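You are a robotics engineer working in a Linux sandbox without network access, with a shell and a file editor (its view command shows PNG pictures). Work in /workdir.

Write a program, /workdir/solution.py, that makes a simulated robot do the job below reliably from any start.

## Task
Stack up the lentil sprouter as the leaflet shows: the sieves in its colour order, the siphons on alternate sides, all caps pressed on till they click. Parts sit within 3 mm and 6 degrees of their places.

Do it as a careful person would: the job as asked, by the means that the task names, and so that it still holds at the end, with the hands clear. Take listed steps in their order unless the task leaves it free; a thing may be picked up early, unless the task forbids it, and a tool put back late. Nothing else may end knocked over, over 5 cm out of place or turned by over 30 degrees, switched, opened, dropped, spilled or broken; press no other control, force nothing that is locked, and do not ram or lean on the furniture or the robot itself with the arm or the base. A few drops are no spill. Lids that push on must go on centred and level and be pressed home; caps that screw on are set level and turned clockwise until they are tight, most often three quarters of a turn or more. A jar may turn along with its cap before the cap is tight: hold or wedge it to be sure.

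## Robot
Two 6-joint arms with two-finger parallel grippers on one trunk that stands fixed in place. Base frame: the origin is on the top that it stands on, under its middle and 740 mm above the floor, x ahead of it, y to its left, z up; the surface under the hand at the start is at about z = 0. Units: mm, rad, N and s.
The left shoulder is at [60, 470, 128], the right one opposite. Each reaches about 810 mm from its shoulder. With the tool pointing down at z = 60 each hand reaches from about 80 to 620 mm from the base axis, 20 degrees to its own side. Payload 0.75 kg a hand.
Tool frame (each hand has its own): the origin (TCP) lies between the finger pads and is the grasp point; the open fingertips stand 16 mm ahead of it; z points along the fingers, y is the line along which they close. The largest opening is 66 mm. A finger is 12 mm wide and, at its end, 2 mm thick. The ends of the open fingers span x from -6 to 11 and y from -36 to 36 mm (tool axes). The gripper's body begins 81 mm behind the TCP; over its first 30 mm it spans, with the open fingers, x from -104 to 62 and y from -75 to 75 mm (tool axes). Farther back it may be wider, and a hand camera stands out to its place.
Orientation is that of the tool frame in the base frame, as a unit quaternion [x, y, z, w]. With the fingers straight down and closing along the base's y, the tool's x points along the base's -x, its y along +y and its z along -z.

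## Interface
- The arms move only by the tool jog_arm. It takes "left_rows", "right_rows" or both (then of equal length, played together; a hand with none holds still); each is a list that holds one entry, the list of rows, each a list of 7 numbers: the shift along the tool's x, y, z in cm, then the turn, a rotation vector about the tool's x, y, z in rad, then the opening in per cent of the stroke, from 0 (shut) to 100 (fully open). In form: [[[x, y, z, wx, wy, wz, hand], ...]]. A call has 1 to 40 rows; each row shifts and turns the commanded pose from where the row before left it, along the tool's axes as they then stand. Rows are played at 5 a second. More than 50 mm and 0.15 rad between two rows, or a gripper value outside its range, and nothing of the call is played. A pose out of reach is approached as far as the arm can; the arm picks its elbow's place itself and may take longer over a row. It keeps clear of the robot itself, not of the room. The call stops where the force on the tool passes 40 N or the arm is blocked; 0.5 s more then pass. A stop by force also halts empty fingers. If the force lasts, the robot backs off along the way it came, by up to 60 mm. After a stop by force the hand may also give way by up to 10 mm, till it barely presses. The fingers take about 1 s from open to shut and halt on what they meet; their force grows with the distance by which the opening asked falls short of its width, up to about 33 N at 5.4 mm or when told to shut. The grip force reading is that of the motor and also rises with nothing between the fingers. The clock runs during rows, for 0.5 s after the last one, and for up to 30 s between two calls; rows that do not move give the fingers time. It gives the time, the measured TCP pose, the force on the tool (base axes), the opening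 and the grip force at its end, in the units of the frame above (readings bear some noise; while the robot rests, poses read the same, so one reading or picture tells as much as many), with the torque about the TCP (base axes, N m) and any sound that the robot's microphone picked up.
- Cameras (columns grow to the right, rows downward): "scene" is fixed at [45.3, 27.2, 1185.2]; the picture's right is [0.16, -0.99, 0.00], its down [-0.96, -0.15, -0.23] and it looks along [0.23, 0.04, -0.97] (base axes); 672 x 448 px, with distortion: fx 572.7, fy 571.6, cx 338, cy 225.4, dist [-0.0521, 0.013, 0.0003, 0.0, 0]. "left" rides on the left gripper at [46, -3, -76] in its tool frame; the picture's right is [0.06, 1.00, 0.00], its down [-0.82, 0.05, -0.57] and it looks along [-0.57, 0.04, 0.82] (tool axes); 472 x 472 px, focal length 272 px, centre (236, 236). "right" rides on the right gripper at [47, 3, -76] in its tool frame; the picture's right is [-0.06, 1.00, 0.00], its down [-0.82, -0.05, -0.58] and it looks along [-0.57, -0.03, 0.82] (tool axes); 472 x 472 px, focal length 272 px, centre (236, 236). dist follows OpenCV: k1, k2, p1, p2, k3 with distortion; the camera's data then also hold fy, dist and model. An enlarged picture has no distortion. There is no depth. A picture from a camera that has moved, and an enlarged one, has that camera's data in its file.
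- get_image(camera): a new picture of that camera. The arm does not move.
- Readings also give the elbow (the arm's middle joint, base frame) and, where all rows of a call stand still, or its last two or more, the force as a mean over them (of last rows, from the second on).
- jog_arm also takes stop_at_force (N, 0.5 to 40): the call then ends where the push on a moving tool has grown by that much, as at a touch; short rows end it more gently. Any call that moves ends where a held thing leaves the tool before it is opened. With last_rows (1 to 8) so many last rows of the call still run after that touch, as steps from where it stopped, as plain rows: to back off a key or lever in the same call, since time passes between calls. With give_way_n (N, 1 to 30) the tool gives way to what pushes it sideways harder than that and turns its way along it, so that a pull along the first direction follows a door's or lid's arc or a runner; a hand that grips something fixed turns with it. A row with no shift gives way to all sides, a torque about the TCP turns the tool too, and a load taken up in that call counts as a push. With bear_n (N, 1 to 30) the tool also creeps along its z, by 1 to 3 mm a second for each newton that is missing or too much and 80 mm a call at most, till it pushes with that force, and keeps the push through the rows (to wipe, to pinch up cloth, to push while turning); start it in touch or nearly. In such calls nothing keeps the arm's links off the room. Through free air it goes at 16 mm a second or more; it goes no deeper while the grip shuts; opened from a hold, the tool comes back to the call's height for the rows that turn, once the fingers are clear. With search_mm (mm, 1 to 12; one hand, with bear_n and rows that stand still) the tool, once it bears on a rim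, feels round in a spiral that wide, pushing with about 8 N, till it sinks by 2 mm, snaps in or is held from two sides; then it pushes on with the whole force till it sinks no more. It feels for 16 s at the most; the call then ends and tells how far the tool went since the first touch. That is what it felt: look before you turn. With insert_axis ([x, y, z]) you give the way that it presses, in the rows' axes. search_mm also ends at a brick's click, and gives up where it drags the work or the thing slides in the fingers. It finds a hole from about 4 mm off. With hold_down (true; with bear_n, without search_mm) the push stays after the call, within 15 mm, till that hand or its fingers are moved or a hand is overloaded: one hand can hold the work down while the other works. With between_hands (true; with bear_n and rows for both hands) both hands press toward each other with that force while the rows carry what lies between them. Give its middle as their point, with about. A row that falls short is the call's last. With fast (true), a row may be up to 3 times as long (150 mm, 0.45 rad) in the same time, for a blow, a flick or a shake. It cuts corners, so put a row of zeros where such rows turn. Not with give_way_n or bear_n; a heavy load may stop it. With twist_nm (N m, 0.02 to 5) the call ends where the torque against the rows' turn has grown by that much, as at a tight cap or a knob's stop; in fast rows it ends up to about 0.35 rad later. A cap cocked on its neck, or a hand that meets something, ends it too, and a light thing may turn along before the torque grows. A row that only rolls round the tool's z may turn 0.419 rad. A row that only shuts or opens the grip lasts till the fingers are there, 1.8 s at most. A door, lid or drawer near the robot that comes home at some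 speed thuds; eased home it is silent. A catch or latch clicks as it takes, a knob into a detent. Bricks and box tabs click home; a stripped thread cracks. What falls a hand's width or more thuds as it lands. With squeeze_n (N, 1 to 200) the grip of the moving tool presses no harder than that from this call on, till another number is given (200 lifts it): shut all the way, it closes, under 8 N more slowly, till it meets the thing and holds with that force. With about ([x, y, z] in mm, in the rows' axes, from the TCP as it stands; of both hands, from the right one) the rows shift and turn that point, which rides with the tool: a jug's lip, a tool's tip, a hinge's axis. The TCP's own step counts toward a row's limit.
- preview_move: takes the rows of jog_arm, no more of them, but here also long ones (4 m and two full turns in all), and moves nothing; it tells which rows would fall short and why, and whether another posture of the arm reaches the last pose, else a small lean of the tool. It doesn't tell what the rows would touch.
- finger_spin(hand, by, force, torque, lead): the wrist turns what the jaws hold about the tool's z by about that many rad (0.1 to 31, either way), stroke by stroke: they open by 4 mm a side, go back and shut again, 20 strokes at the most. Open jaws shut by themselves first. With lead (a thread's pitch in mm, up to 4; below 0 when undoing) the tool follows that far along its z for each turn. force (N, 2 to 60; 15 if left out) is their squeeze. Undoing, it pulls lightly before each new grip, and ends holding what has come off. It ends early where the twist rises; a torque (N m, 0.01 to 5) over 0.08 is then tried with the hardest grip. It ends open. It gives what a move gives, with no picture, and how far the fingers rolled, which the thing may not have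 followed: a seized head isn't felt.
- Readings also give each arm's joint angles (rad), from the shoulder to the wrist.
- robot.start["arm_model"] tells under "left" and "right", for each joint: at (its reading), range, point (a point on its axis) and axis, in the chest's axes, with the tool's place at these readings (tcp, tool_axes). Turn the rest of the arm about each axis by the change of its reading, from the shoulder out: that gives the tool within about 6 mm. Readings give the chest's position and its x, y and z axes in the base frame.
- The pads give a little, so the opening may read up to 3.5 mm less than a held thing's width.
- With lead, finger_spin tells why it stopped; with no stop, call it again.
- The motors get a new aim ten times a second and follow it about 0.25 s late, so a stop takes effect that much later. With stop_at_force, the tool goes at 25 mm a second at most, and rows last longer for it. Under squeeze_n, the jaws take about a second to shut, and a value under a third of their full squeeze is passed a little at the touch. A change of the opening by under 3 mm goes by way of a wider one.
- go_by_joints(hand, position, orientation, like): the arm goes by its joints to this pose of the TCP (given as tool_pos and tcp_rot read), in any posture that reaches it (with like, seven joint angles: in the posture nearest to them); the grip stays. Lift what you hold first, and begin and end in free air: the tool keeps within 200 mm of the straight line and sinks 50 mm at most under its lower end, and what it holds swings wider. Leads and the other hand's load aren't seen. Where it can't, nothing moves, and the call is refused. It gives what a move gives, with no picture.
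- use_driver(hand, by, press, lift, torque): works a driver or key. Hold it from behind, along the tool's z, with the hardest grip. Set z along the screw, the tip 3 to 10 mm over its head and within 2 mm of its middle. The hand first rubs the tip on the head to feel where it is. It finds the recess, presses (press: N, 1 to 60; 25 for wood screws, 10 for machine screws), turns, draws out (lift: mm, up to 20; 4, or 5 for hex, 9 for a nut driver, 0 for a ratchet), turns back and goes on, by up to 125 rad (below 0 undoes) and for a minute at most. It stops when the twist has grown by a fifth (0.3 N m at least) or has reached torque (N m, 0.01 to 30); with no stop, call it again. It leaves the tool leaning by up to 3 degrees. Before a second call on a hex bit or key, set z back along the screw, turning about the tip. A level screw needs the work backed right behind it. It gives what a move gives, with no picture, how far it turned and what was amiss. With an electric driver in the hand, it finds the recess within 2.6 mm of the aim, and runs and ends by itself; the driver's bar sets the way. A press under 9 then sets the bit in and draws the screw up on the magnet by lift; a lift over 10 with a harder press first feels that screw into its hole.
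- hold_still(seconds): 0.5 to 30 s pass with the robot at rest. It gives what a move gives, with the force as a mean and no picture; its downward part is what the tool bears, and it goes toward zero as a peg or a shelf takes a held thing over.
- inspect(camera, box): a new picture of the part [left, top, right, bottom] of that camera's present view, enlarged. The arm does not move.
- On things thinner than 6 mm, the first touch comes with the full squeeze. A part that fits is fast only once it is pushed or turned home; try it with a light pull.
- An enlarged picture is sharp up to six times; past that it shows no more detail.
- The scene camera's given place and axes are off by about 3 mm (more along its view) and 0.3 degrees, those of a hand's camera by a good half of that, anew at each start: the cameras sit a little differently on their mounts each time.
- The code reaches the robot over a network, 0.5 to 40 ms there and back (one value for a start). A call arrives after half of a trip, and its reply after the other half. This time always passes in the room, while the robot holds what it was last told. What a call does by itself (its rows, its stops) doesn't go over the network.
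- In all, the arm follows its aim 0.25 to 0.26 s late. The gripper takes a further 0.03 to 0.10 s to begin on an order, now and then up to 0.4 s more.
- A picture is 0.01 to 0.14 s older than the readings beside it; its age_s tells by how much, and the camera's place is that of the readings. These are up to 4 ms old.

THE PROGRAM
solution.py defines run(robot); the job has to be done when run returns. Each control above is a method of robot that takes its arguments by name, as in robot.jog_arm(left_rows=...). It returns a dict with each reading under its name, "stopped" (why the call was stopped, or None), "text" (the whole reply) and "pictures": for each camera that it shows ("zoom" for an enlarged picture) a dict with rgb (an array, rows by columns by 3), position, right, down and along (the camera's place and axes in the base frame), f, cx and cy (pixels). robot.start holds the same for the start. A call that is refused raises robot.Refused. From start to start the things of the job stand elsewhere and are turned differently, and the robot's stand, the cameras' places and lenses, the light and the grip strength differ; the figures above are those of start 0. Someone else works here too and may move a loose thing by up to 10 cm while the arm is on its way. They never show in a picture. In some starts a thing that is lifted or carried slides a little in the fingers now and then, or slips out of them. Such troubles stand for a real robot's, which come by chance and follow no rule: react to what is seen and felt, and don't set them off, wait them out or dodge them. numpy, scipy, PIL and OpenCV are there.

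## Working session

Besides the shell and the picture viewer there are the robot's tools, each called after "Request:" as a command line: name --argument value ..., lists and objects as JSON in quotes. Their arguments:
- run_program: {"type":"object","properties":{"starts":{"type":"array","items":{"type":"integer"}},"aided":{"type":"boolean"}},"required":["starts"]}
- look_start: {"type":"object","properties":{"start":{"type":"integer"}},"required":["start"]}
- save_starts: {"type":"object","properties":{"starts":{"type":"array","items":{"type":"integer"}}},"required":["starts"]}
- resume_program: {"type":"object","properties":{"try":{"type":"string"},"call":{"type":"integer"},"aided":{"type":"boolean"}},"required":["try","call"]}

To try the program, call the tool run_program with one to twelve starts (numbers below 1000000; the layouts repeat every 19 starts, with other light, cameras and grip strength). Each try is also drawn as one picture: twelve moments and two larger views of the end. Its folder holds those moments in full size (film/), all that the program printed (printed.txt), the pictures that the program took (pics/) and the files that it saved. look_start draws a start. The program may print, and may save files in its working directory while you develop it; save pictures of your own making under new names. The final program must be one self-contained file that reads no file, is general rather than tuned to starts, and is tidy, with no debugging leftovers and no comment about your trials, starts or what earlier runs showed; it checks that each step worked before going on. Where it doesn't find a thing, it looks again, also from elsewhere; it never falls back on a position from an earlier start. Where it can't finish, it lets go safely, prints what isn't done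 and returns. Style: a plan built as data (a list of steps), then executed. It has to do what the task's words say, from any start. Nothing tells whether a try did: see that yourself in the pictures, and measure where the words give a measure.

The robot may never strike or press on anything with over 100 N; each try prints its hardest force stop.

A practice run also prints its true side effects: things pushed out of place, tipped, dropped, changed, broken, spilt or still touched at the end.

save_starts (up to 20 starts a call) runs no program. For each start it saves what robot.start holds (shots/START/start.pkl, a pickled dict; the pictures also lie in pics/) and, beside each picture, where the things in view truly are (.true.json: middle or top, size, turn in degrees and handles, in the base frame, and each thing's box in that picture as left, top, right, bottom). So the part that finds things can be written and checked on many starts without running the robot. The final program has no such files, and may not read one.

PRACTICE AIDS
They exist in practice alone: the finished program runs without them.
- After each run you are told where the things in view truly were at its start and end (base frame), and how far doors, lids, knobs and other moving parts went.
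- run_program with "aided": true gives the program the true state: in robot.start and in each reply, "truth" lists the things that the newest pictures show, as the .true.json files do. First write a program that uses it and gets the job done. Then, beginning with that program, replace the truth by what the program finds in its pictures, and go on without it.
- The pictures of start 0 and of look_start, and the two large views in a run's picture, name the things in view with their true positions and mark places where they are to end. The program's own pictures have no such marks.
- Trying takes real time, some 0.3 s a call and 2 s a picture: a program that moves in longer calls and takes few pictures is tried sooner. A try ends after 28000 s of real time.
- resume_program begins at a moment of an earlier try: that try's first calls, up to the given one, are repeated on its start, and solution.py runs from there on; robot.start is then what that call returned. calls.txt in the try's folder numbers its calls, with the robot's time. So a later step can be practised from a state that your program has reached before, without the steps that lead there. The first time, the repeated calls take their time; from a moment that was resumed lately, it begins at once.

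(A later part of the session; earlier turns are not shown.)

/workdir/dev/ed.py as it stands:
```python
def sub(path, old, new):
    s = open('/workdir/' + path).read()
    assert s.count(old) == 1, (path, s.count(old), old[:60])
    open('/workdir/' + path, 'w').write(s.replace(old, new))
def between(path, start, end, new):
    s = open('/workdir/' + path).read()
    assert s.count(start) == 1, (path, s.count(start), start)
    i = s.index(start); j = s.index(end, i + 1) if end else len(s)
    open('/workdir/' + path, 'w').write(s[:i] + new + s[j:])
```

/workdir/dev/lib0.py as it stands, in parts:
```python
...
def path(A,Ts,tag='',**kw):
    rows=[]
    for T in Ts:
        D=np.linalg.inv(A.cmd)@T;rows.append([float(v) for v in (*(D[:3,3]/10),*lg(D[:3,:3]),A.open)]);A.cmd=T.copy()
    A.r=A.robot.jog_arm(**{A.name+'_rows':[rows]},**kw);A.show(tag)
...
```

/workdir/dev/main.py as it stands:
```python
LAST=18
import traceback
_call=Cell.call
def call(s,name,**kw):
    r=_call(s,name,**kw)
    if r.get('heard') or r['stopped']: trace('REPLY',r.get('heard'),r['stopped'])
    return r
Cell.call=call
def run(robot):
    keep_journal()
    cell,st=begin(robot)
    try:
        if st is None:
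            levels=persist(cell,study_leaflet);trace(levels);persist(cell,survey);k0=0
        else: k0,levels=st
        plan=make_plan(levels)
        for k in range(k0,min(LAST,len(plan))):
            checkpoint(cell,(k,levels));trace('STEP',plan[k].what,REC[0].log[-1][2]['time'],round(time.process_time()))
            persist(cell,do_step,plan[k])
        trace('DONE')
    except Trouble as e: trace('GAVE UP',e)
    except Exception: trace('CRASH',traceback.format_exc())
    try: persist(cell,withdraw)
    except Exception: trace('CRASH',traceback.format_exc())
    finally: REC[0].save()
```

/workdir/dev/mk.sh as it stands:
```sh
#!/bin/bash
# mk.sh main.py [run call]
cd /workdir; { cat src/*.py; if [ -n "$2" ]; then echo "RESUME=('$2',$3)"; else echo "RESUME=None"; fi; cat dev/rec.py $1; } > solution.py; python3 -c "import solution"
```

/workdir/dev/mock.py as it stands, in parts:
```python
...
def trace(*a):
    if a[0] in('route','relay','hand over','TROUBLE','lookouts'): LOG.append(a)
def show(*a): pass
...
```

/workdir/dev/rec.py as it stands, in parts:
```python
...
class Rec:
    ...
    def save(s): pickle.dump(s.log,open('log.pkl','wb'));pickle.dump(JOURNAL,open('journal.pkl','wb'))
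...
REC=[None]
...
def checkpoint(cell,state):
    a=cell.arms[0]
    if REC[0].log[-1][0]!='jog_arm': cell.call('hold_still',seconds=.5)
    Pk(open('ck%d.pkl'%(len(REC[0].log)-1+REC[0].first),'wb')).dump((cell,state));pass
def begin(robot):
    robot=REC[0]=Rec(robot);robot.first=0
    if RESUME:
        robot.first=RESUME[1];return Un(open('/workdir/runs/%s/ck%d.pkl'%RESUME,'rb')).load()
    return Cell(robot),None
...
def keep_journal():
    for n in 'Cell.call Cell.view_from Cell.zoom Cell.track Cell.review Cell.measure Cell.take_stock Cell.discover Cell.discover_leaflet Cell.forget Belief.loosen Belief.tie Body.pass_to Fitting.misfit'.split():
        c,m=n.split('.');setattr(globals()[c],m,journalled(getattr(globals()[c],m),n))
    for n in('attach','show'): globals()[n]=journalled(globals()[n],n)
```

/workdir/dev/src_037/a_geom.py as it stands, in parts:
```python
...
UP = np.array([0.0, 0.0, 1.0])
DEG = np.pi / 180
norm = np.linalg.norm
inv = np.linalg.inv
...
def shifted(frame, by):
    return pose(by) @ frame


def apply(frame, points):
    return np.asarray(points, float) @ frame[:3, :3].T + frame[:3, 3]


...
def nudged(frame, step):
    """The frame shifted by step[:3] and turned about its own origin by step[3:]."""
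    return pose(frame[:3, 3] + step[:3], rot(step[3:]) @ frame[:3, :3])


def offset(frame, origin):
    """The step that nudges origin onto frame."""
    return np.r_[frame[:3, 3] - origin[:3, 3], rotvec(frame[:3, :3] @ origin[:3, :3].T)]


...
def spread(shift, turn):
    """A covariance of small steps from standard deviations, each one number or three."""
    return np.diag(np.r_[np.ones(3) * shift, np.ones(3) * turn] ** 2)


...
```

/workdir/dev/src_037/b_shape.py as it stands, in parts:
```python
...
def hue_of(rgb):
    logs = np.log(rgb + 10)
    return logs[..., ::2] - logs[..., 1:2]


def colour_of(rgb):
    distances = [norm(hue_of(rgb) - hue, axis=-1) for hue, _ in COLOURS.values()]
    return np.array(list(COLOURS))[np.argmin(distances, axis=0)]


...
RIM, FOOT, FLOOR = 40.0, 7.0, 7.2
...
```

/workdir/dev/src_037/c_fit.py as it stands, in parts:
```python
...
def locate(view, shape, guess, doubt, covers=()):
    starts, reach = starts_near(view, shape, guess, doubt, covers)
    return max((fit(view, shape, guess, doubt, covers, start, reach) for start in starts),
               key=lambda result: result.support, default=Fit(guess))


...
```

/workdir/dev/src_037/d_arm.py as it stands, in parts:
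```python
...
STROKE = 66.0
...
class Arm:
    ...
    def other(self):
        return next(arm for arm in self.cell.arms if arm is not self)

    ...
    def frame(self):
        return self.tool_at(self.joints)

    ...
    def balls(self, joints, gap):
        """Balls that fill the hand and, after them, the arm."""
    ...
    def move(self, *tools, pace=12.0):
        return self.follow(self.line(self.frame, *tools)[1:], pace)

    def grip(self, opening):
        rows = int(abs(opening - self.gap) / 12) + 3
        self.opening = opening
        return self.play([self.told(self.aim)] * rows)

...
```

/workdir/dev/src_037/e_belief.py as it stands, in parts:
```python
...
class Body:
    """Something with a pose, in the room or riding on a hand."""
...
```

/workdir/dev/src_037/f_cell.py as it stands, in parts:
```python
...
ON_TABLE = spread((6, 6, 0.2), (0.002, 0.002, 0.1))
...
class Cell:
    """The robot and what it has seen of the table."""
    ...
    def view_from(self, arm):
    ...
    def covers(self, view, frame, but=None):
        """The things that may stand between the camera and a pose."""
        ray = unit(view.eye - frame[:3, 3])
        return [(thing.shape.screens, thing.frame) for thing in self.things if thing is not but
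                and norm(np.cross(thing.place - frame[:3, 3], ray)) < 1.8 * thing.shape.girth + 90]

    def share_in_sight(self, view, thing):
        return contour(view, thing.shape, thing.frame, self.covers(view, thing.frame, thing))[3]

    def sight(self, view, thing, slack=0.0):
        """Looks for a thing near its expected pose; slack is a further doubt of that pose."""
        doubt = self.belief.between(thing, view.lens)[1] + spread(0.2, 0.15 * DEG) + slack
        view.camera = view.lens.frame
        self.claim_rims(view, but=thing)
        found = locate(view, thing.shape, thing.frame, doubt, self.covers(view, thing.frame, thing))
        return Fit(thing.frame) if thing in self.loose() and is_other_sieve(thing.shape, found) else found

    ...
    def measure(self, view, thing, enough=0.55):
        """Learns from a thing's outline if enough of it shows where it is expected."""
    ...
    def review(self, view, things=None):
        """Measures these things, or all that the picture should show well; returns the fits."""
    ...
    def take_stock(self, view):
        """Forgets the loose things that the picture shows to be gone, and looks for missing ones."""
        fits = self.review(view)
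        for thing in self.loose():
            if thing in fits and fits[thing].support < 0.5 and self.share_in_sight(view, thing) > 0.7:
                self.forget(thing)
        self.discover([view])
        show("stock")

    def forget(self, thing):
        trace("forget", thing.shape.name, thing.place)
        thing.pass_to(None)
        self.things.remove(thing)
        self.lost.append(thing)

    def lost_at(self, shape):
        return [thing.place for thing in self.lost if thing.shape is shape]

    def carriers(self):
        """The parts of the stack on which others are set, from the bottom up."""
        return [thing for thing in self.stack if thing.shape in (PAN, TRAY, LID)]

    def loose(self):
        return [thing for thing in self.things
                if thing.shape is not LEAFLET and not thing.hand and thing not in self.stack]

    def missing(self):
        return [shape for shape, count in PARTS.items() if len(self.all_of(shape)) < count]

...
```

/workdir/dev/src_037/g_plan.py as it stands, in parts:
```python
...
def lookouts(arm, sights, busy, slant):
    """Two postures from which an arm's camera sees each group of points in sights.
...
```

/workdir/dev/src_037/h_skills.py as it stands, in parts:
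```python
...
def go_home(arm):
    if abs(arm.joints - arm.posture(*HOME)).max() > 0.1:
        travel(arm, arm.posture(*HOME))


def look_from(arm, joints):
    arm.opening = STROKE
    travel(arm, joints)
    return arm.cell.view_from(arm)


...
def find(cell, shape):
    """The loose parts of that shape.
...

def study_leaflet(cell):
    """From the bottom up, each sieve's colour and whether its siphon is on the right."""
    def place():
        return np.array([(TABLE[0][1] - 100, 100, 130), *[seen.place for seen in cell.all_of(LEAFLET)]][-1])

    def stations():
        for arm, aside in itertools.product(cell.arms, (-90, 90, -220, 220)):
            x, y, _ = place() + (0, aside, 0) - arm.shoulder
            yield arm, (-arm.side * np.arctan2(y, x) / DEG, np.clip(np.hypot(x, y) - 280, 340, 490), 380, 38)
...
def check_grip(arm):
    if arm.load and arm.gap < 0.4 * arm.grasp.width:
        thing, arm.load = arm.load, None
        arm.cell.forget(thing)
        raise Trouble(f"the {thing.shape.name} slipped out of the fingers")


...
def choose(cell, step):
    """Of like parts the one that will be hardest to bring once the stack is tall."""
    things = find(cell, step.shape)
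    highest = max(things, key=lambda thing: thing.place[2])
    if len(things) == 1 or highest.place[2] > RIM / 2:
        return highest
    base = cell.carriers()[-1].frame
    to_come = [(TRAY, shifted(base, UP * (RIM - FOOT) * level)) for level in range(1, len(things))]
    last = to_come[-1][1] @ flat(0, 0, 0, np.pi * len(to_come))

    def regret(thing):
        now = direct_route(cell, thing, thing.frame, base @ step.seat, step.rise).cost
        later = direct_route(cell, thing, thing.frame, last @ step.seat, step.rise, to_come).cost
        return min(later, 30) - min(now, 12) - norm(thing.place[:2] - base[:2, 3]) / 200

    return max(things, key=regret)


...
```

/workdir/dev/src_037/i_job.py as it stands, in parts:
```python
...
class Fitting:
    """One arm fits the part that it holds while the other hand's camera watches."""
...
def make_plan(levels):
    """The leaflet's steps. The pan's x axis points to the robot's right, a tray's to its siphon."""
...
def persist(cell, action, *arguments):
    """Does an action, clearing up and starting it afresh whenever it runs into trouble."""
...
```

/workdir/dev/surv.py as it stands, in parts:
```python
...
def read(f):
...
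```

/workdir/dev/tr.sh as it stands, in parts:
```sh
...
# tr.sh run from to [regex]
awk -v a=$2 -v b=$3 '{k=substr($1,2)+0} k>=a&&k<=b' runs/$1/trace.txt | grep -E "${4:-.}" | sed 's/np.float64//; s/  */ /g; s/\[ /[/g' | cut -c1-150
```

```bash
cd /workdir && cat dev/ed.py && python3 - <<'E'
import sys; sys.path.insert(0,'dev')
from ed import *
sub('src/f_cell.py','''        fits = self.review(view)
        for thing in self.loose():
            if thing in fits and fits[thing].support < 0.5 and self.share_in_sight(view, thing) > 0.7:
                self.forget(thing)
''','''        fits = self.review(view)
        for thing in self.loose():
            if thing in fits and fits[thing].support < 0.5 and self.share_in_sight(view, thing) > 0.7 \\
                    and self.sight(view, thing, ON_TABLE / 2).support < 0.8:
                self.forget(thing)
''')
sub('src/h_skills.py','''def study_leaflet(cell):''','''def resting_poses(seat, step):
    """How a part may lie that has fallen onto its carrier: on top, in its seat or aslope."""
    slope = np.arctan2(step.entry, 2 * step.shape.girth)
    return [shifted(seat, UP * step.entry), seat,
            *[nudged(seat, np.r_[UP * step.entry / 2, way * slope * axis])
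              for axis in seat[:3, :2].T for way in (1, -1)]]


def search_on_stack(cell, step):
    """Looks from two sides whether the step's part has fallen onto the stack."""
    base, views = cell.carriers()[-1], []
    guesses = resting_poses(base.frame @ step.seat, step)
    thing = Body(cell.belief, guesses[0], spread(2, 2 * DEG), shape=step.shape)
    cell.things.append(thing)

    def verdict(guess, order):
        doubt, merits = spread((14, 14, 4), np.array([4, 4, 10]) * DEG), {}
        for view in order * 2:
            found = locate(view, thing.shape, guess, doubt, cell.covers(view, guess, thing))
            if found.support < 0.4:
                return 0.0, guess
            guess, doubt = found.pose, inv(inv(doubt) + found.information / 4) + spread(1, DEG)
            merits[view] = found.support * found.share ** 0.2
        trace("verdict", list(merits.values()), offset(guess, guesses[1]) / (1, 1, 1, DEG, DEG, DEG))
        return min(merits.values()), guess

    arm = min(cell.arms, key=lambda arm: norm(arm.shoulder - base.place))
    go_home(arm.other)
    for joints in lookouts(arm, [apply(thing.frame, thing.shape.skin)],
                           [arm.other.balls(arm.other.joints, STROKE)], 25 * DEG):
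        views.append(look_from(arm, joints))
        cell.measure(views[-1], base)
    merit, thing.local = max((verdict(guess, order) for guess in guesses for order in (views, views[::-1])),
                             key=lambda result: result[0])
    if merit > 0.6:
        cell.review(views[-1], [thing])
        show("fallen")
    else:
        cell.things.remove(thing)


def study_leaflet(cell):''')
sub('src/h_skills.py','''    things = find(cell, step.shape)
    highest = max(things, key=lambda thing: thing.place[2])
    if len(things) == 1 or highest.place[2] > RIM / 2:
        return highest
    base = cell.carriers()[-1].frame
''','''    base = cell.carriers()[-1].frame
    if step.shape in cell.missing() and any(norm(place[:2] - base[:2, 3]) < 110 and place[2] > base[2, 3] + 1
                                            for place in cell.lost_at(step.shape)):
        search_on_stack(cell, step)
    things = find(cell, step.shape)
    highest = max(things, key=lambda thing: thing.place[2])
    if len(things) == 1 or highest.place[2] > RIM / 2:
        return highest
''')
E
cat > dev/main4.py <<'E'
import traceback
exec(open('/workdir/dev/drops.txt').read())
_call=Cell.call
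def call(s,name,**kw):
    r=_call(s,name,**kw)
    if r.get('heard') or r['stopped']: trace('REPLY',r.get('heard'),r['stopped'])
    return r
Cell.call=call
_bring=Fitting.bring
def bring(s):
    _bring(s)
    L=DROPS.get(s.step.what)
    if L:
        d=L.pop(0);arm=s.arm
        arm.move(shifted(arm.frame,s.base.frame[:3,:3]@d))
        arm.grip(arm.gap+8);arm.grip(0)
        s.cell.view_from(arm.other)
        trace('DROP',d,[t for t in REC[0].log[-1][2]['truth'] if norm(np.subtract(t['centre'],s.base.place)[:2])<80 and t['centre'][2]>s.base.place[2]])
        check_grip(arm)
Fitting.bring=bring
def run(robot):
    keep_journal()
    cell,st=begin(robot)
    try:
        if st is None:
            levels=persist(cell,study_leaflet);trace(levels);persist(cell,survey);k0=0
        else: k0,levels=st
        plan=make_plan(levels)
        for k in range(k0,min(LAST,len(plan))):
            checkpoint(cell,(k,levels));trace('STEP',plan[k].what,REC[0].log[-1][2]['time'],round(time.process_time()))
            persist(cell,do_step,plan[k])
        trace('DONE')
    except Trouble as e: trace('GAVE UP',e)
    except Exception: trace('CRASH',traceback.format_exc())
    try: persist(cell,withdraw)
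    except Exception: trace('CRASH',traceback.format_exc())
    finally: REC[0].save()
E
cat > dev/drops.txt <<'E'
LAST=5
DROPS={'green sieve':[(-10,7,0),(0,0,0),(12,0,0)],'tray 2':[(0,0,0),(6,6,0)],'orange sieve':[(0,8,0),(-8,0,0)]}
E
bash dev/mk.sh dev/main4.py 038_start121 57
```

```text
def sub(path, old, new):
    s = open('/workdir/' + path).read()
    assert s.count(old) == 1, (path, s.count(old), old[:60])
    open('/workdir/' + path, 'w').write(s.replace(old, new))
def between(path, start, end, new):
    s = open('/workdir/' + path).read()
    assert s.count(start) == 1, (path, s.count(start), start)
    i = s.index(start); j = s.index(end, i + 1) if end else len(s)
    open('/workdir/' + path, 'w').write(s[:i] + new + s[j:])
```

Request:
resume_program --try "038_start121" --call 57 --aided true

```text
start 121: the program ran to its end; ended at 666 s after 253 calls; force stops 0; side effects: none; picture: runs/042_start121/film.png
truly, at the start (base frame, mm): drip pan middle [393.0, -1.0, 20.0], turned -90.0 degrees; sprouting tray middle [287.0, -182.0, 20.0], turned -97.0 degrees; green seed sieve middle [433.0, 336.0, 9.0], turned 124.0 degrees; sprouting tray middle [129.0, -249.0, 20.0], turned 46.0 degrees; orange seed sieve middle [290.0, 147.0, 9.0], turned -62.0 degrees; sprouting tray middle [427.0, -160.0, 20.0], turned -83.0 degrees; blue seed sieve middle [290.0, 502.0, 9.0], turned 132.0 degrees; sprouting tray middle [339.0, -403.0, 20.0], turned 42.0 degrees; yellow seed sieve middle [479.0, 127.0, 9.0], turned -58.0 degrees; sprouting tray middle [537.0, -220.0, 20.0], turned -87.0 degrees; purple seed sieve middle [337.0, 403.0, 9.0], turned -54.0 degrees; sprouter lid middle [596.0, -368.0, 15.0], turned -150.0 degrees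; watering funnel middle [268.0, -21.0, 21.0], turned -90.0 degrees; siphon cap middle [212.0, -120.0, 9.0], turned -62.0 degrees; siphon cap middle [349.0, 197.0, 9.0], turned 59.0 degrees; siphon cap middle [153.0, 79.0, 9.0], turned -49.0 degrees
truly, at the end (base frame, mm): drip pan middle [393.0, -1.0, 20.0], turned -90.0 degrees; sprouting tray middle [393.0, -1.0, 53.0], turned -90.0 degrees; green seed sieve middle [392.0, 16.0, 49.0], turned 90.0 degrees; sprouting tray middle [129.0, -249.0, 20.0], turned 46.0 degrees; orange seed sieve middle [393.0, -19.0, 82.0], turned -90.0 degrees; sprouting tray middle [393.0, -1.0, 86.0], turned 90.0 degrees; blue seed sieve middle [290.0, 502.0, 9.0], turned 132.0 degrees; sprouting tray middle [339.0, -403.0, 20.0], turned 42.0 degrees; yellow seed sieve middle [479.0, 127.0, 9.0], turned -58.0 degrees; sprouting tray middle [537.0, -220.0, 20.0], turned -87.0 degrees; purple seed sieve middle [337.0, 403.0, 9.0], turned -54.0 degrees; sprouter lid middle [596.0, -368.0, 15.0], turned -150.0 degrees; watering funnel middle [268.0, -21.0, 21.0], turned -90.0 degrees; siphon cap middle [349.0, 197.0, 9.0], turned 59.0 degrees; siphon cap middle [153.0, 79.0, 9.0], turned -49.0 degrees; siphon cap middle [217.0, 65.0, 9.0], turned 171.0 degrees
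```

```bash
cd /workdir && cat > dev/dr.sh <<'E'
grep "DROP\|CRASH\|TROUBLE\|GAVE\|STEP\|DONE\|fallen\|forget\|add \|Error\|RETRY\|REPLY$2" runs/$1*/trace.txt | sed "s/'name': //g; s/'size': \[[^]]*\], //g; s/, 'foot_top_z'//g; s/'centre': //g; s/\.0\b//g" | cut -c1-260
E
bash dev/dr.sh 042
```

```text
[58] STEP green sieve 122.9 0
[61] TROUBLE the green sieve lies otherwise than it seemed to
[75] DROP (-10, 7, 0) [{'sprouting tray', [393, -1, 53], 'yaw': -90, 'tilt': 0: [33, 73]}, {'green seed sieve', [399, 23, 82], 'yaw': 88, 'tilt': 0: [73, 92]}]
[75] forget green sieve [401.69  15.3   93.36]
[75] TROUBLE the green sieve slipped out of the fingers
[80] fallen H green 0.98/0.98
[96] DROP (0, 0, 0) [{'sprouting tray', [393, -1, 53], 'yaw': -90, 'tilt': 0: [33, 73]}, {'green seed sieve', [393, 18, 49], 'yaw': 90, 'tilt': 0: [40, 59]}]
[96] forget green sieve [394.77   5.77  89.79]
[96] TROUBLE the green sieve slipped out of the fingers
[101] fallen H green 1.00/0.75
[119] DROP (12, 0, 0) [{'sprouting tray', [393, 0, 53], 'yaw': -90, 'tilt': 0: [33, 73]}, {'green seed sieve', [393, 7, 53], 'yaw': 91, 'tilt': 6: [40, 67]}]
[119] forget green sieve [394.34  -5.11  90.57]
[119] TROUBLE the green sieve slipped out of the fingers
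[124] fallen H green 0.99/0.77
[153] STEP siphon cap 1 329.2 20
[172] REPLY snap None
[174] STEP tray 2 374.4 26
[189] DROP (0, 0, 0) [{'sprouting tray', [393, -1, 53], 'yaw': -90, 'tilt': 0: [33, 73]}, {'green seed sieve', [391, 15, 49], 'yaw': 90, 'tilt': 0: [40, 59]}, {'sprouting tray', [392, -1, 86], 'yaw': 90, 'tilt': 0: [66, 106]}, {'siphon cap', [393, -43, 50], 'y
[189] forget tray [394.8  -10.18  89.9 ]
[189] TROUBLE the tray slipped out of the fingers
[194] fallen H tray 0.93/0.95
[209] DROP (6, 6, 0) [{'sprouting tray', [393, -1, 53], 'yaw': -90, 'tilt': 0: [33, 73]}, {'green seed sieve', [391, 15, 49], 'yaw': 90, 'tilt': 0: [40, 59]}, {'sprouting tray', [392, -3, 93], 'yaw': 88, 'tilt': 17: [54, 131]}, {'siphon cap', [393, -43, 50], '
[209] forget tray [399.87 -15.25  92.47]
[209] TROUBLE the tray slipped out of the fingers
[215] fallen H tray 0.86/0.95
[240] STEP orange sieve 525.2 44
[243] TROUBLE the orange sieve lies otherwise than it seemed to
[257] DROP (0, 8, 0) [{'orange seed sieve', [395, -20, 82], 'yaw': -89, 'tilt': 0: [73, 92]}, {'sprouting tray', [394, -1, 86], 'yaw': 90, 'tilt': 0: [66, 106]}]
[257] forget orange sieve [389.04 -25.43 127.83]
[257] TROUBLE the orange sieve slipped out of the fingers
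[263] fallen H orang 0.85/0.75
[277] DROP (-8, 0, 0) [{'orange seed sieve', [394, -18, 82], 'yaw': -89, 'tilt': 0: [73, 92]}, {'sprouting tray', [394, -1, 86], 'yaw': 90, 'tilt': 0: [66, 106]}]
[277] forget orange sieve [398.34 -31.61 128.85]
[277] TROUBLE the orange sieve slipped out of the fingers
[282] fallen H orang 0.97/0.59
[308] DONE
```

```bash
cd /workdir && grep "^\[215\]\|^\[124\]\|^\[263\]" runs/042_start121/trace.txt | cut -c1-150 | sed 's/np.float64//g' | sed 's/\(\.[0-9][0-9]\)[0-9]*/\1/g'; cat > dev/drops.txt <<'E'
LAST=18
DROPS={'tray 1':[(8,0,0),(-5,-7,0)],'green sieve':[(0,70,0),(-9,0,0),(25,5,10)],'orange sieve':[(0,15,0),(-20,0,0)],'tray 3':[(0,9,0),(12,12,0)],'blue sieve':[(30,0,0),(6,-6,0)],'tray 5':[(-7,2,0)],'purple sieve':[(-12,-12,0),(15,4,0)],'lid':[(7,0,0),(0,0,0),(-5,8,0)],'funnel':[(0,0,0)],'vent cap':[(0,0,0)]}
E
bash dev/mk.sh dev/main4.py
```

```text
[124] verdict [(0.85), (0.45)] [  5.66 -15.91  28.31   0.61   3.03   1.09]
[124] verdict [(0.73), (0.70)] [-2.12 -3.4  38.38  2.71 -2.44 -0.51]
[124] verdict [(0.99), (0.93)] [  0.23 -11.07   3.27  -6.    -0.28   1.02]
[124] verdict [(0.93), (0.99)] [ -0.19 -10.62   3.39  -6.52   0.23   1.29]
[124] verdict [(0.67), (0.41)] [  0.7  -14.47  26.86  -0.09 -22.18   0.07]
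[124] verdict [(0.74), (0.57)] [  1.77 -13.88  18.17   0.81  22.53   5.08]
[124] verdict [(0.63), (0.70)] [-0.83 -9.76 16.08 -6.82 15.15 -0.01]
[124] verdict [(0.83), (0.59)] [  0.66 -12.88  19.56  26.49  -0.35   1.14]
[124] verdict [(0.57), (0.83)] [  0.67 -12.08  19.94  26.72   2.98   0.84]
[124] verdict [(0.87), (0.72)] [  0.55 -10.95   6.73 -10.96   2.1    1.65]
[124] verdict [(0.59), (0.43)] [-13.55 -10.46  17.8  -24.25  -3.12  -0.46]
[124] fallen H green 0.99/0.77
[124] route green sieve [395.97  -2.48  43.07] 1.33 ('left', (2, (0.13)))
[215] verdict [(0.81), (0.89)] [  5.43  -5.34   7.24  -9.02 -13.71  -0.07]
[215] verdict [(0.89), (0.82)] [  5.63  -5.06   7.61  -8.44 -13.84  -0.42]
[215] verdict [(0.82), (0.89)] [  5.42  -5.34   7.21  -9.02 -13.69  -0.07]
[215] verdict [(0.89), (0.81)] [  5.63  -5.05   7.59  -8.44 -13.83  -0.43]
[215] verdict [(0.82), (0.89)] [  5.42  -5.34   7.23  -9.01 -13.7   -0.07]
[215] verdict [(0.89), (0.82)] [  5.63  -5.09   7.65  -8.49 -13.84  -0.43]
[215] verdict [(0.82), (0.89)] [  5.43  -5.34   7.23  -9.02 -13.72  -0.07]
[215] verdict [(0.89), (0.81)] [  5.63  -5.06   7.61  -8.44 -13.85  -0.43]
[215] verdict [(0.81), (0.89)] [  5.45  -5.31   7.2   -8.92 -13.72  -0.03]
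[215] verdict [(0.89), (0.82)] [  5.63  -5.06   7.61  -8.45 -13.84  -0.42]
[215] verdict [(0.82), (0.89)] [  5.43  -5.34   7.23  -9.01 -13.71  -0.07]
[215] verdict [(0.89), (0.82)] [  5.63  -5.06   7.61  -8.44 -13.85  -0.43]
[215] fallen H tray 0.86/0.95
[215] route tray [399.19 -14.47  73.19] 1.06 ('left', (4, (0.13)))
[263] verdict [(0.81), (0.58)] [-8.1  -4.13 11.83 -6.83 -4.33 -1.73]
[263] verdict [(0.94), (0.93)] [ 1.04 -0.32  0.45  0.47  0.81  0.12]
[263] verdict [(0.93), (0.94)] [ 1.24 -0.49  0.05  0.67  0.45  0.36]
[263] verdict [(0.83), (0.78)] [ 2.42 -2.04  8.96  3.28 16.22  2.74]
[263] verdict [(0.78), (0.87)] [ 1.83 -1.85  7.76  3.47 14.77  1.88]
[263] verdict [(0.71), (0.41)] [ -7.7   -1.01   9.7   -7.23 -21.29  -3.67]
[263] verdict [(0.80), (0.62)] [ -0.71  -0.01  10.4  -15.7   -0.97  -0.48]
[263] verdict [(0.68), (0.45)] [-11.99   0.26  14.42 -20.9   -4.06  -2.29]
[263] verdict [(0.79), (0.49)] [ 0.85 -0.79  2.66 16.99 -2.18 -0.64]
[263] verdict [(0.41), (0.80)] [ 1.39 -3.89  5.72 21.07 -2.23 -0.94]
[263] fallen H orang 0.85/0.75
[263] route orange sieve [396.55 -27.81  73.41] 1.50 ('right', (7, (0.27)))
```

View /workdir/runs/042_start121/v0215_r_fallen.jpg

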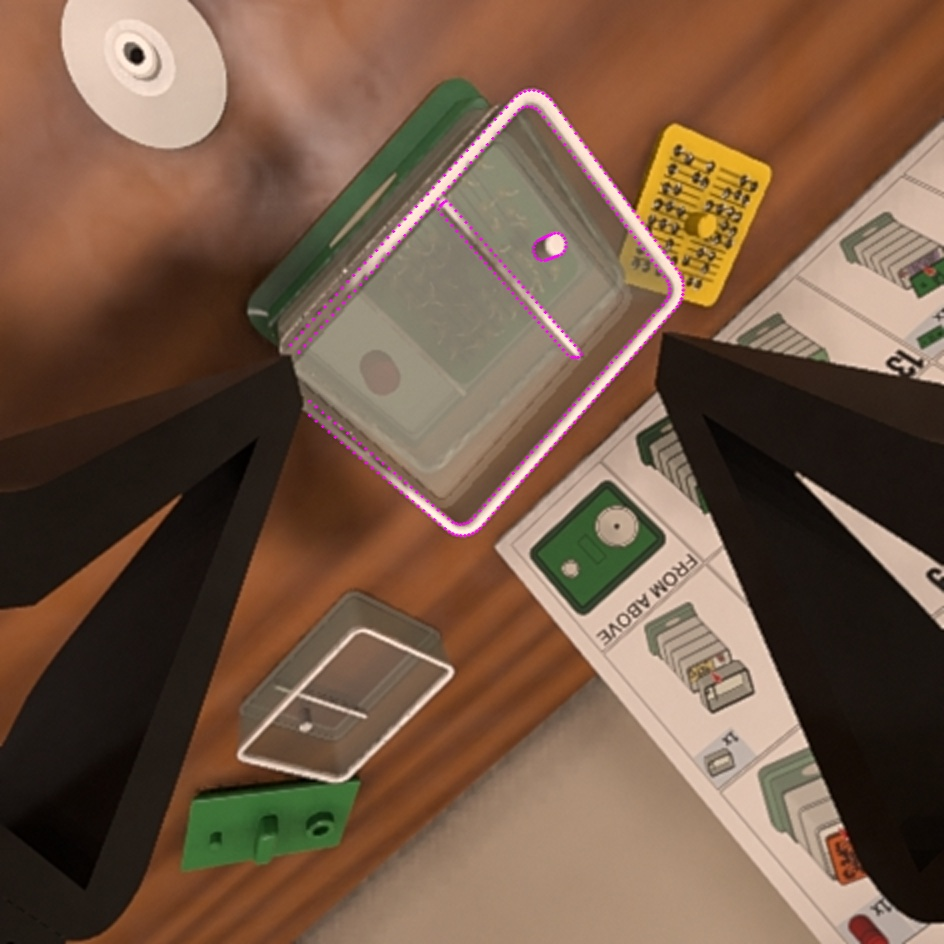

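```bash
cd /workdir && python3 - <<'E'
import sys; sys.path.insert(0,'dev')
from ed import *
sub('src/h_skills.py','''    slope = np.arctan2(step.entry, 2 * step.shape.girth)
    return [shifted(seat, UP * step.entry), seat,
            *[nudged(seat, np.r_[UP * step.entry / 2, way * slope * axis])
              for axis in seat[:3, :2].T for way in (1, -1)]]
''','''    return [shifted(seat, UP * step.entry), seat,
            *[nudged(seat, np.r_[UP * step.entry / 2, slope * DEG * axis])
              for axis in seat[:3, :2].T for slope in (18, -18)]]
''')
sub('src/h_skills.py','''    if merit > 0.6:
        cell.review''','''    trace("fallen?", merit)
    if merit > 0.65:
        cell.review''')
E
bash dev/mk.sh dev/main4.py
```

```text
(no output)
```

Request:
run_program --starts '[300,305,311,316]' --aided true

```text
start 300: the program ran to its end; ended at 934 s after 443 calls; force stops 0; side effects: none; picture: runs/043_start300/film.png
truly, at the start (base frame, mm): 
truly, at the end (base frame, mm):

start 305: the program ran to its end; ended at 348 s after 154 calls; force stops 0; side effects: none; picture: runs/043_start305/film.png
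truly, at the start (base frame, mm): drip pan middle [358.0, 35.0, 20.0], turned -90.0 degrees; sprouting tray middle [151.0, -112.0, 20.0], turned -78.0 degrees; green seed sieve middle [420.0, 303.0, 9.0], turned -113.0 degrees; sprouting tray middle [185.0, -270.0, 20.0], turned -139.0 degrees; orange seed sieve middle [289.0, 187.0, 9.0], turned -100.0 degrees; sprouting tray middle [376.0, -138.0, 20.0], turned -87.0 degrees; blue seed sieve middle [474.0, 495.0, 9.0], turned -27.0 degrees; sprouting tray middle [358.0, -310.0, 20.0], turned -93.0 degrees; yellow seed sieve middle [445.0, 163.0, 9.0], turned -109.0 degrees; sprouting tray middle [520.0, -161.0, 20.0], turned -92.0 degrees; purple seed sieve middle [337.0, 334.0, 9.0], turned -108.0 degrees; sprouter lid middle [497.0, -348.0, 15.0], turned -69.0 degrees; watering funnel middle [207.0, 13.0, 21.0], turned -85.0 degrees; siphon cap middle [168.0, 190.0, 9.0], turned 43.0 degrees; siphon cap middle [208.0, 153.0, 9.0], turned -81.0 degrees; siphon cap middle [236.0, 367.0, 9.0], turned -61.0 degrees
truly, at the end (base frame, mm): drip pan middle [358.0, 35.0, 20.0], turned -90.0 degrees; sprouting tray middle [151.0, -112.0, 20.0], turned -78.0 degrees; green seed sieve middle [459.0, 53.0, 9.0], turned -79.0 degrees; sprouting tray middle [185.0, -270.0, 20.0], turned -139.0 degrees; orange seed sieve middle [289.0, 187.0, 9.0], turned -100.0 degrees; sprouting tray middle [358.0, 34.0, 53.0], turned -90.0 degrees; blue seed sieve middle [474.0, 495.0, 9.0], turned -27.0 degrees; sprouting tray middle [358.0, -310.0, 20.0], turned -93.0 degrees; yellow seed sieve middle [445.0, 163.0, 9.0], turned -109.0 degrees; sprouting tray middle [520.0, -161.0, 20.0], turned -92.0 degrees; purple seed sieve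 middle [337.0, 334.0, 9.0], turned -108.0 degrees; sprouter lid middle [497.0, -348.0, 15.0], turned -69.0 degrees; watering funnel middle [207.0, 13.0, 21.0], turned -85.0 degrees; siphon cap middle [168.0, 190.0, 9.0], turned 43.0 degrees; siphon cap middle [208.0, 153.0, 9.0], turned -81.0 degrees; siphon cap middle [236.0, 367.0, 9.0], turned -61.0 degrees

start 311: the program ran to its end; ended at 392 s after 175 calls; force stops 0; side effects: none; picture: runs/043_start311/film.png
truly, at the start (base frame, mm): drip pan middle [393.0, -1.0, 20.0], turned -90.0 degrees; sprouting tray middle [287.0, -182.0, 20.0], turned -97.0 degrees; green seed sieve middle [433.0, 336.0, 9.0], turned 124.0 degrees; sprouting tray middle [129.0, -249.0, 20.0], turned 46.0 degrees; orange seed sieve middle [290.0, 147.0, 9.0], turned -62.0 degrees; sprouting tray middle [427.0, -160.0, 20.0], turned -83.0 degrees; blue seed sieve middle [291.0, 502.0, 9.0], turned 132.0 degrees; sprouting tray middle [339.0, -403.0, 20.0], turned 42.0 degrees; yellow seed sieve middle [479.0, 127.0, 9.0], turned -58.0 degrees; sprouting tray middle [537.0, -221.0, 20.0], turned -87.0 degrees; purple seed sieve middle [337.0, 403.0, 9.0], turned -54.0 degrees; sprouter lid middle [596.0, -368.0, 15.0], turned -150.0 degrees; watering funnel middle [268.0, -21.0, 21.0], turned -90.0 degrees; siphon cap middle [212.0, -121.0, 9.0], turned -62.0 degrees; siphon cap middle [349.0, 197.0, 9.0], turned 59.0 degrees; siphon cap middle [153.0, 79.0, 9.0], turned -49.0 degrees
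truly, at the end (base frame, mm): drip pan middle [393.0, -1.0, 20.0], turned -90.0 degrees; sprouting tray middle [392.0, -1.0, 53.0], turned -90.0 degrees; green seed sieve middle [498.0, 7.0, 9.0], turned 70.0 degrees; sprouting tray middle [129.0, -249.0, 20.0], turned 46.0 degrees; orange seed sieve middle [290.0, 147.0, 9.0], turned -62.0 degrees; sprouting tray middle [427.0, -160.0, 20.0], turned -83.0 degrees; blue seed sieve middle [291.0, 502.0, 9.0], turned 132.0 degrees; sprouting tray middle [339.0, -403.0, 20.0], turned 42.0 degrees; yellow seed sieve middle [479.0, 127.0, 9.0], turned -58.0 degrees; sprouting tray middle [537.0, -221.0, 20.0], turned -87.0 degrees; purple seed sieve middle [337.0, 403.0, 9.0], turned -54.0 degrees; sprouter lid middle [596.0, -368.0, 15.0], turned -150.0 degrees; watering funnel middle [268.0, -21.0, 21.0], turned -90.0 degrees; siphon cap middle [212.0, -121.0, 9.0], turned -62.0 degrees; siphon cap middle [349.0, 197.0, 9.0], turned 59.0 degrees; siphon cap middle [153.0, 79.0, 9.0], turned -49.0 degrees

start 316: the program ran to its end; ended at 443 s after 223 calls; force stops 0; side effects: none; picture: runs/043_start316/film.png
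truly, at the start (base frame, mm): 
truly, at the end (base frame, mm):
```

```bash
cd /workdir; cat > dev/dr.py <<'E'
import sys,glob,re
for f in sorted(glob.glob(f'runs/{sys.argv[1]}*/trace.txt')):
    print('\n==',f)
    for l in open(f):
        m=re.match(r'\[(\d+)\] (\S+) ?(.*)',l)
        if not m:
            if 'Error' in l: print(l)
            continue
        n,k,r=m.groups()
        if k=='STEP': what=re.sub(r' [\d.]+ \d+$','',r); shown=False; key=re.sub(r' \d','',what).replace(' sieve',' seed sieve')
        elif k in('DROP','TROUBLE','GAVE','CRASH','fallen?','RETRY','DONE') or (k=='REPLY' and 'snap' not in r):
            if 'slipped' in r or 'lies otherwise' in r: continue
            if not shown: print('\n',what,end=': ');shown=True
            if k=='DROP':
                d,T=r.split(' [',1);T=[t for t in eval('['+T) if key in t['name']];t=max(T,key=lambda t:t['centre'][2],default=None)
                print(f'[{n}] drop{d.replace(" ","")}',t and f"z{t['centre'][2]:.0f} t{t['tilt']}",end=' ')
            elif k=='fallen?': print('m%.2f'%float(r),end='; ')
            elif k=='RETRY': print('R',end=' ')
            else: print(f'[{n}]',k,r[:60],end='; ')
E
python3 dev/dr.py 043
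```

```text
== runs/043_start300/trace.txt

 tray 1: [47] drop(8,0,0) None m0.93; [66] drop(-5,-7,0) None m0.94; 
 green sieve: [108] drop(0,70,0) None m0.64; [121] TROUBLE the green sieve is not where it was seen; m0.62; [129] TROUBLE the green sieve is not where it was seen; m0.62; [284] TROUBLE no green sieve is to be seen; [289] TROUBLE the green sieve is not where it was seen; [437] TROUBLE no green sieve is to be seen; [442] TROUBLE the green sieve is not where it was seen; [442] GAVE UP the green sieve is not where it was seen; 
== runs/043_start305/trace.txt

 tray 1: [46] drop(8,0,0) z57 t4 m0.92; [65] drop(-5,-7,0) z60 t0 m0.92; 
 green sieve: [108] drop(0,70,0) None m0.82; [120] TROUBLE the fingers did not close on the green sieve; [123] TROUBLE the green sieve is not where it was seen; m0.75; [134] TROUBLE the fingers did not close on the green sieve; [142] TROUBLE the fingers did not close on the green sieve; [145] TROUBLE the green sieve is not where it was seen; m0.61; [153] TROUBLE the green sieve is not where it was seen; [153] GAVE UP the green sieve is not where it was seen; 
== runs/043_start311/trace.txt

 tray 1: [46] drop(8,0,0) z60 t0 m0.86; [66] drop(-5,-7,0) z58 t3 R [78] REPLY None stopped in row 1 (right hand): the held thing left the ; [78] TROUBLE the left arm stopped short; m0.91; 
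 green sieve: [128] drop(0,70,0) None m0.78; [147] TROUBLE the fingers did not close on the green sieve; [155] TROUBLE the fingers did not close on the green sieve; [164] TROUBLE the fingers did not close on the green sieve; [173] TROUBLE the fingers did not close on the green sieve; [173] GAVE UP the fingers did not close on the green sieve; 
== runs/043_start316/trace.txt

 tray 1: [81] drop(8,0,0) None [83] REPLY None stopped in row 4 (right hand): the held thing left the ; [83] TROUBLE the right arm stopped short; m0.94; [104] drop(-5,-7,0) None m0.94; 
 green sieve: [149] drop(0,70,0) None m0.71; [156] TROUBLE the green sieve is not where it was seen; m0.68; [162] TROUBLE the green sieve is not where it was seen; m0.59; [185] TROUBLE the fingers did not close on the green sieve; [197] TROUBLE the fingers did not close on the green sieve; [209] TROUBLE the fingers did not close on the green sieve; [221] TROUBLE the fingers did not close on the green sieve; [221] GAVE UP the fingers did not close on the green sieve; 
```

```bash
cd /workdir && cat dev/vw.py; ls runs/043_start305 | grep "v01[0-2]" | tr '\n' ' '; echo; ls runs/043_start300 | grep "v01[0-3]" | tr '\n' ' '; echo; ls runs/043_start316 | grep "v01[5-9]" | tr '\n' ' '
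```

```text
import sys,glob,cv2,numpy as np
sys.path.insert(0,'dev');from tile import tile
# vw.py cols scale height run:pattern ...
ims=[]
for a in sys.argv[4:]:
    r,ps=a.split(':')
    for p in ps.split(','):
        n=''.join(c for c in p if c.isdigit());t=p[len(n):]
        for f in sorted(glob.glob(f'runs/{r.replace("_","_start")}/v{int(n):04d}_{t}*')):
            im=cv2.imread(f)[:int(sys.argv[3])];k=float(sys.argv[2]);im=cv2.resize(im,None,fx=k,fy=k,interpolation=cv2.INTER_AREA);cv2.putText(im,r+' '+f.split('/')[-1][:-4],(3,14),0,.5,(0,255,255));ims.append(im)
tile(ims,'view/a.jpg',int(sys.argv[1]))
v0103_r_base.jpg v0113_l_fallen.jpg v0115_l_take.jpg v0117_l_take.jpg v0123_l_take.jpg v0127_l_fallen.jpg v0129_l_take.jpg 
v0103_r_base.jpg v0116_r_stock.jpg v0119_l_stock.jpg v0121_l_take.jpg v0127_l_stock.jpg v0129_l_take.jpg v0135_l_stock.jpg v0138_r_stock.jpg 
v0154_l_fallen.jpg v0156_l_take.jpg v0160_l_fallen.jpg v0162_l_take.jpg v0169_r_stock.jpg v0172_l_stock.jpg v0174_l_stock.jpg v0176_l_take.jpg v0178_l_take.jpg v0188_l_take.jpg v0190_l_take.jpg 
```

```bash
cd /workdir && python3 dev/vw.py 3 0.5 944 043_305:113,117 043_300:119,121 043_316:176,178
```

```text
(no output)
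```

View /workdir/view/a.jpg

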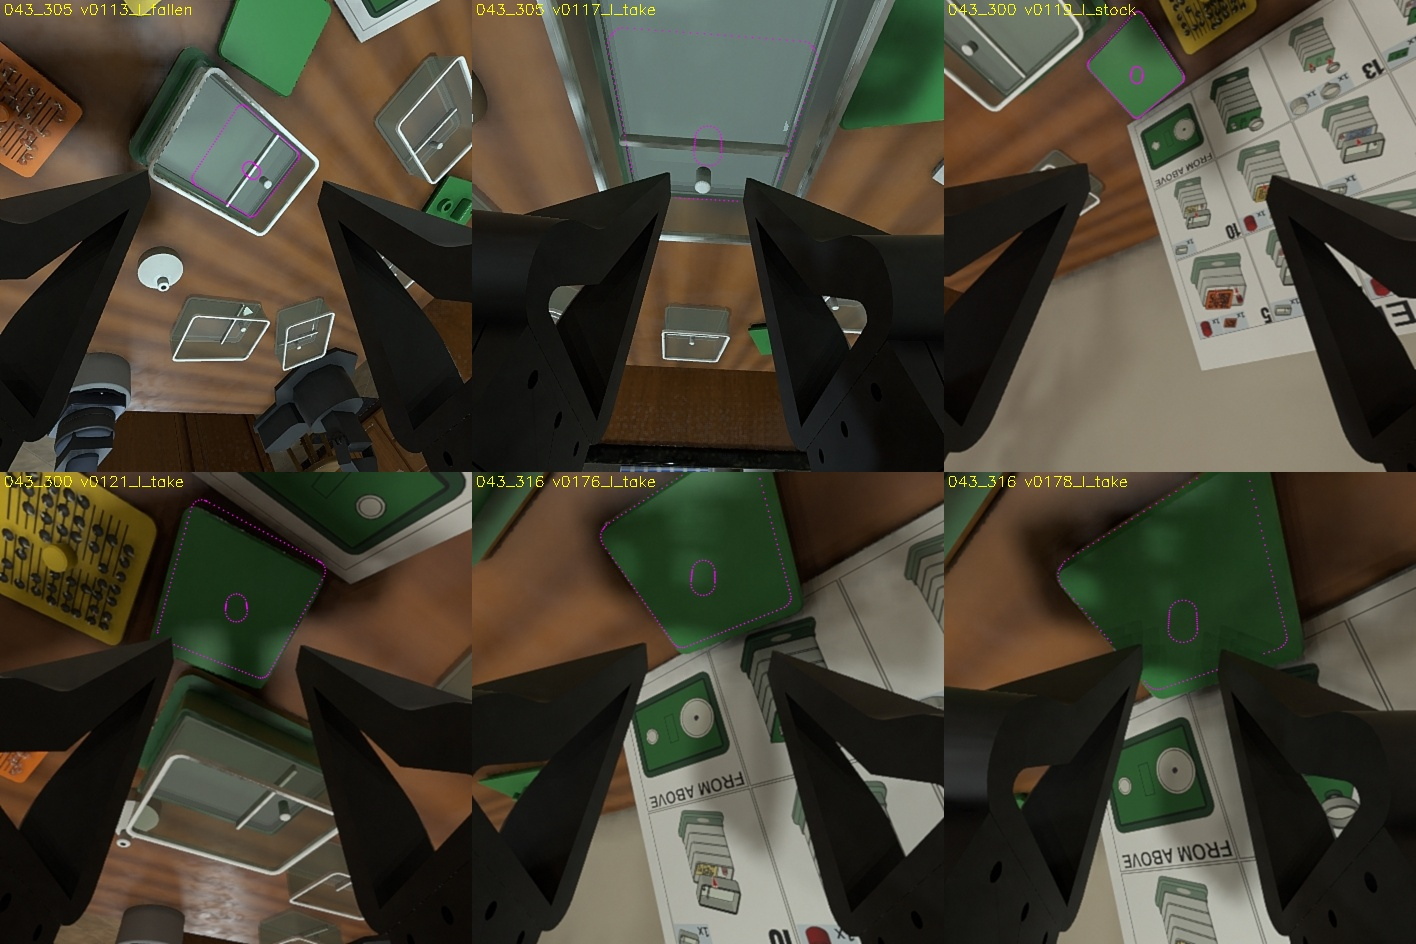

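```bash
cd /workdir && python3 - <<'E'
import sys; sys.path.insert(0,'dev')
from ed import *
between('src/h_skills.py','''    def verdict(guess, order):''','''    arm = min(cell.arms, key=lambda arm: norm(arm.shoulder - base.place))''','''    def verdict(guess, order):
        doubt, fits = spread((14, 14, 4), np.array([4, 4, 10]) * DEG), {}
        for view in order * 2:
            fits[view] = found = locate(view, thing.shape, guess, doubt, cell.covers(view, guess, thing))
            if found.support < 0.4:
                return 0.0, guess
            guess, doubt = found.pose, inv(inv(doubt) + found.information / 4) + spread(1, DEG)
        coloured = any(colour_of(found.colour) == thing.shape.colour for found in fits.values())
        trace("verdict", [(round(f.support, 2), hue_of(f.colour), colour_of(f.colour)) for f in fits.values()], offset(guess, guesses[1]) / (1, 1, 1, DEG, DEG, DEG))
        return coloured * min(found.support * found.share ** 0.2 for found in fits.values()), guess

''')
E
sed -i 's/(0,70,0)/(0,-100,0)/' dev/drops.txt; bash dev/mk.sh dev/main4.py
```

```text
(no output)
```

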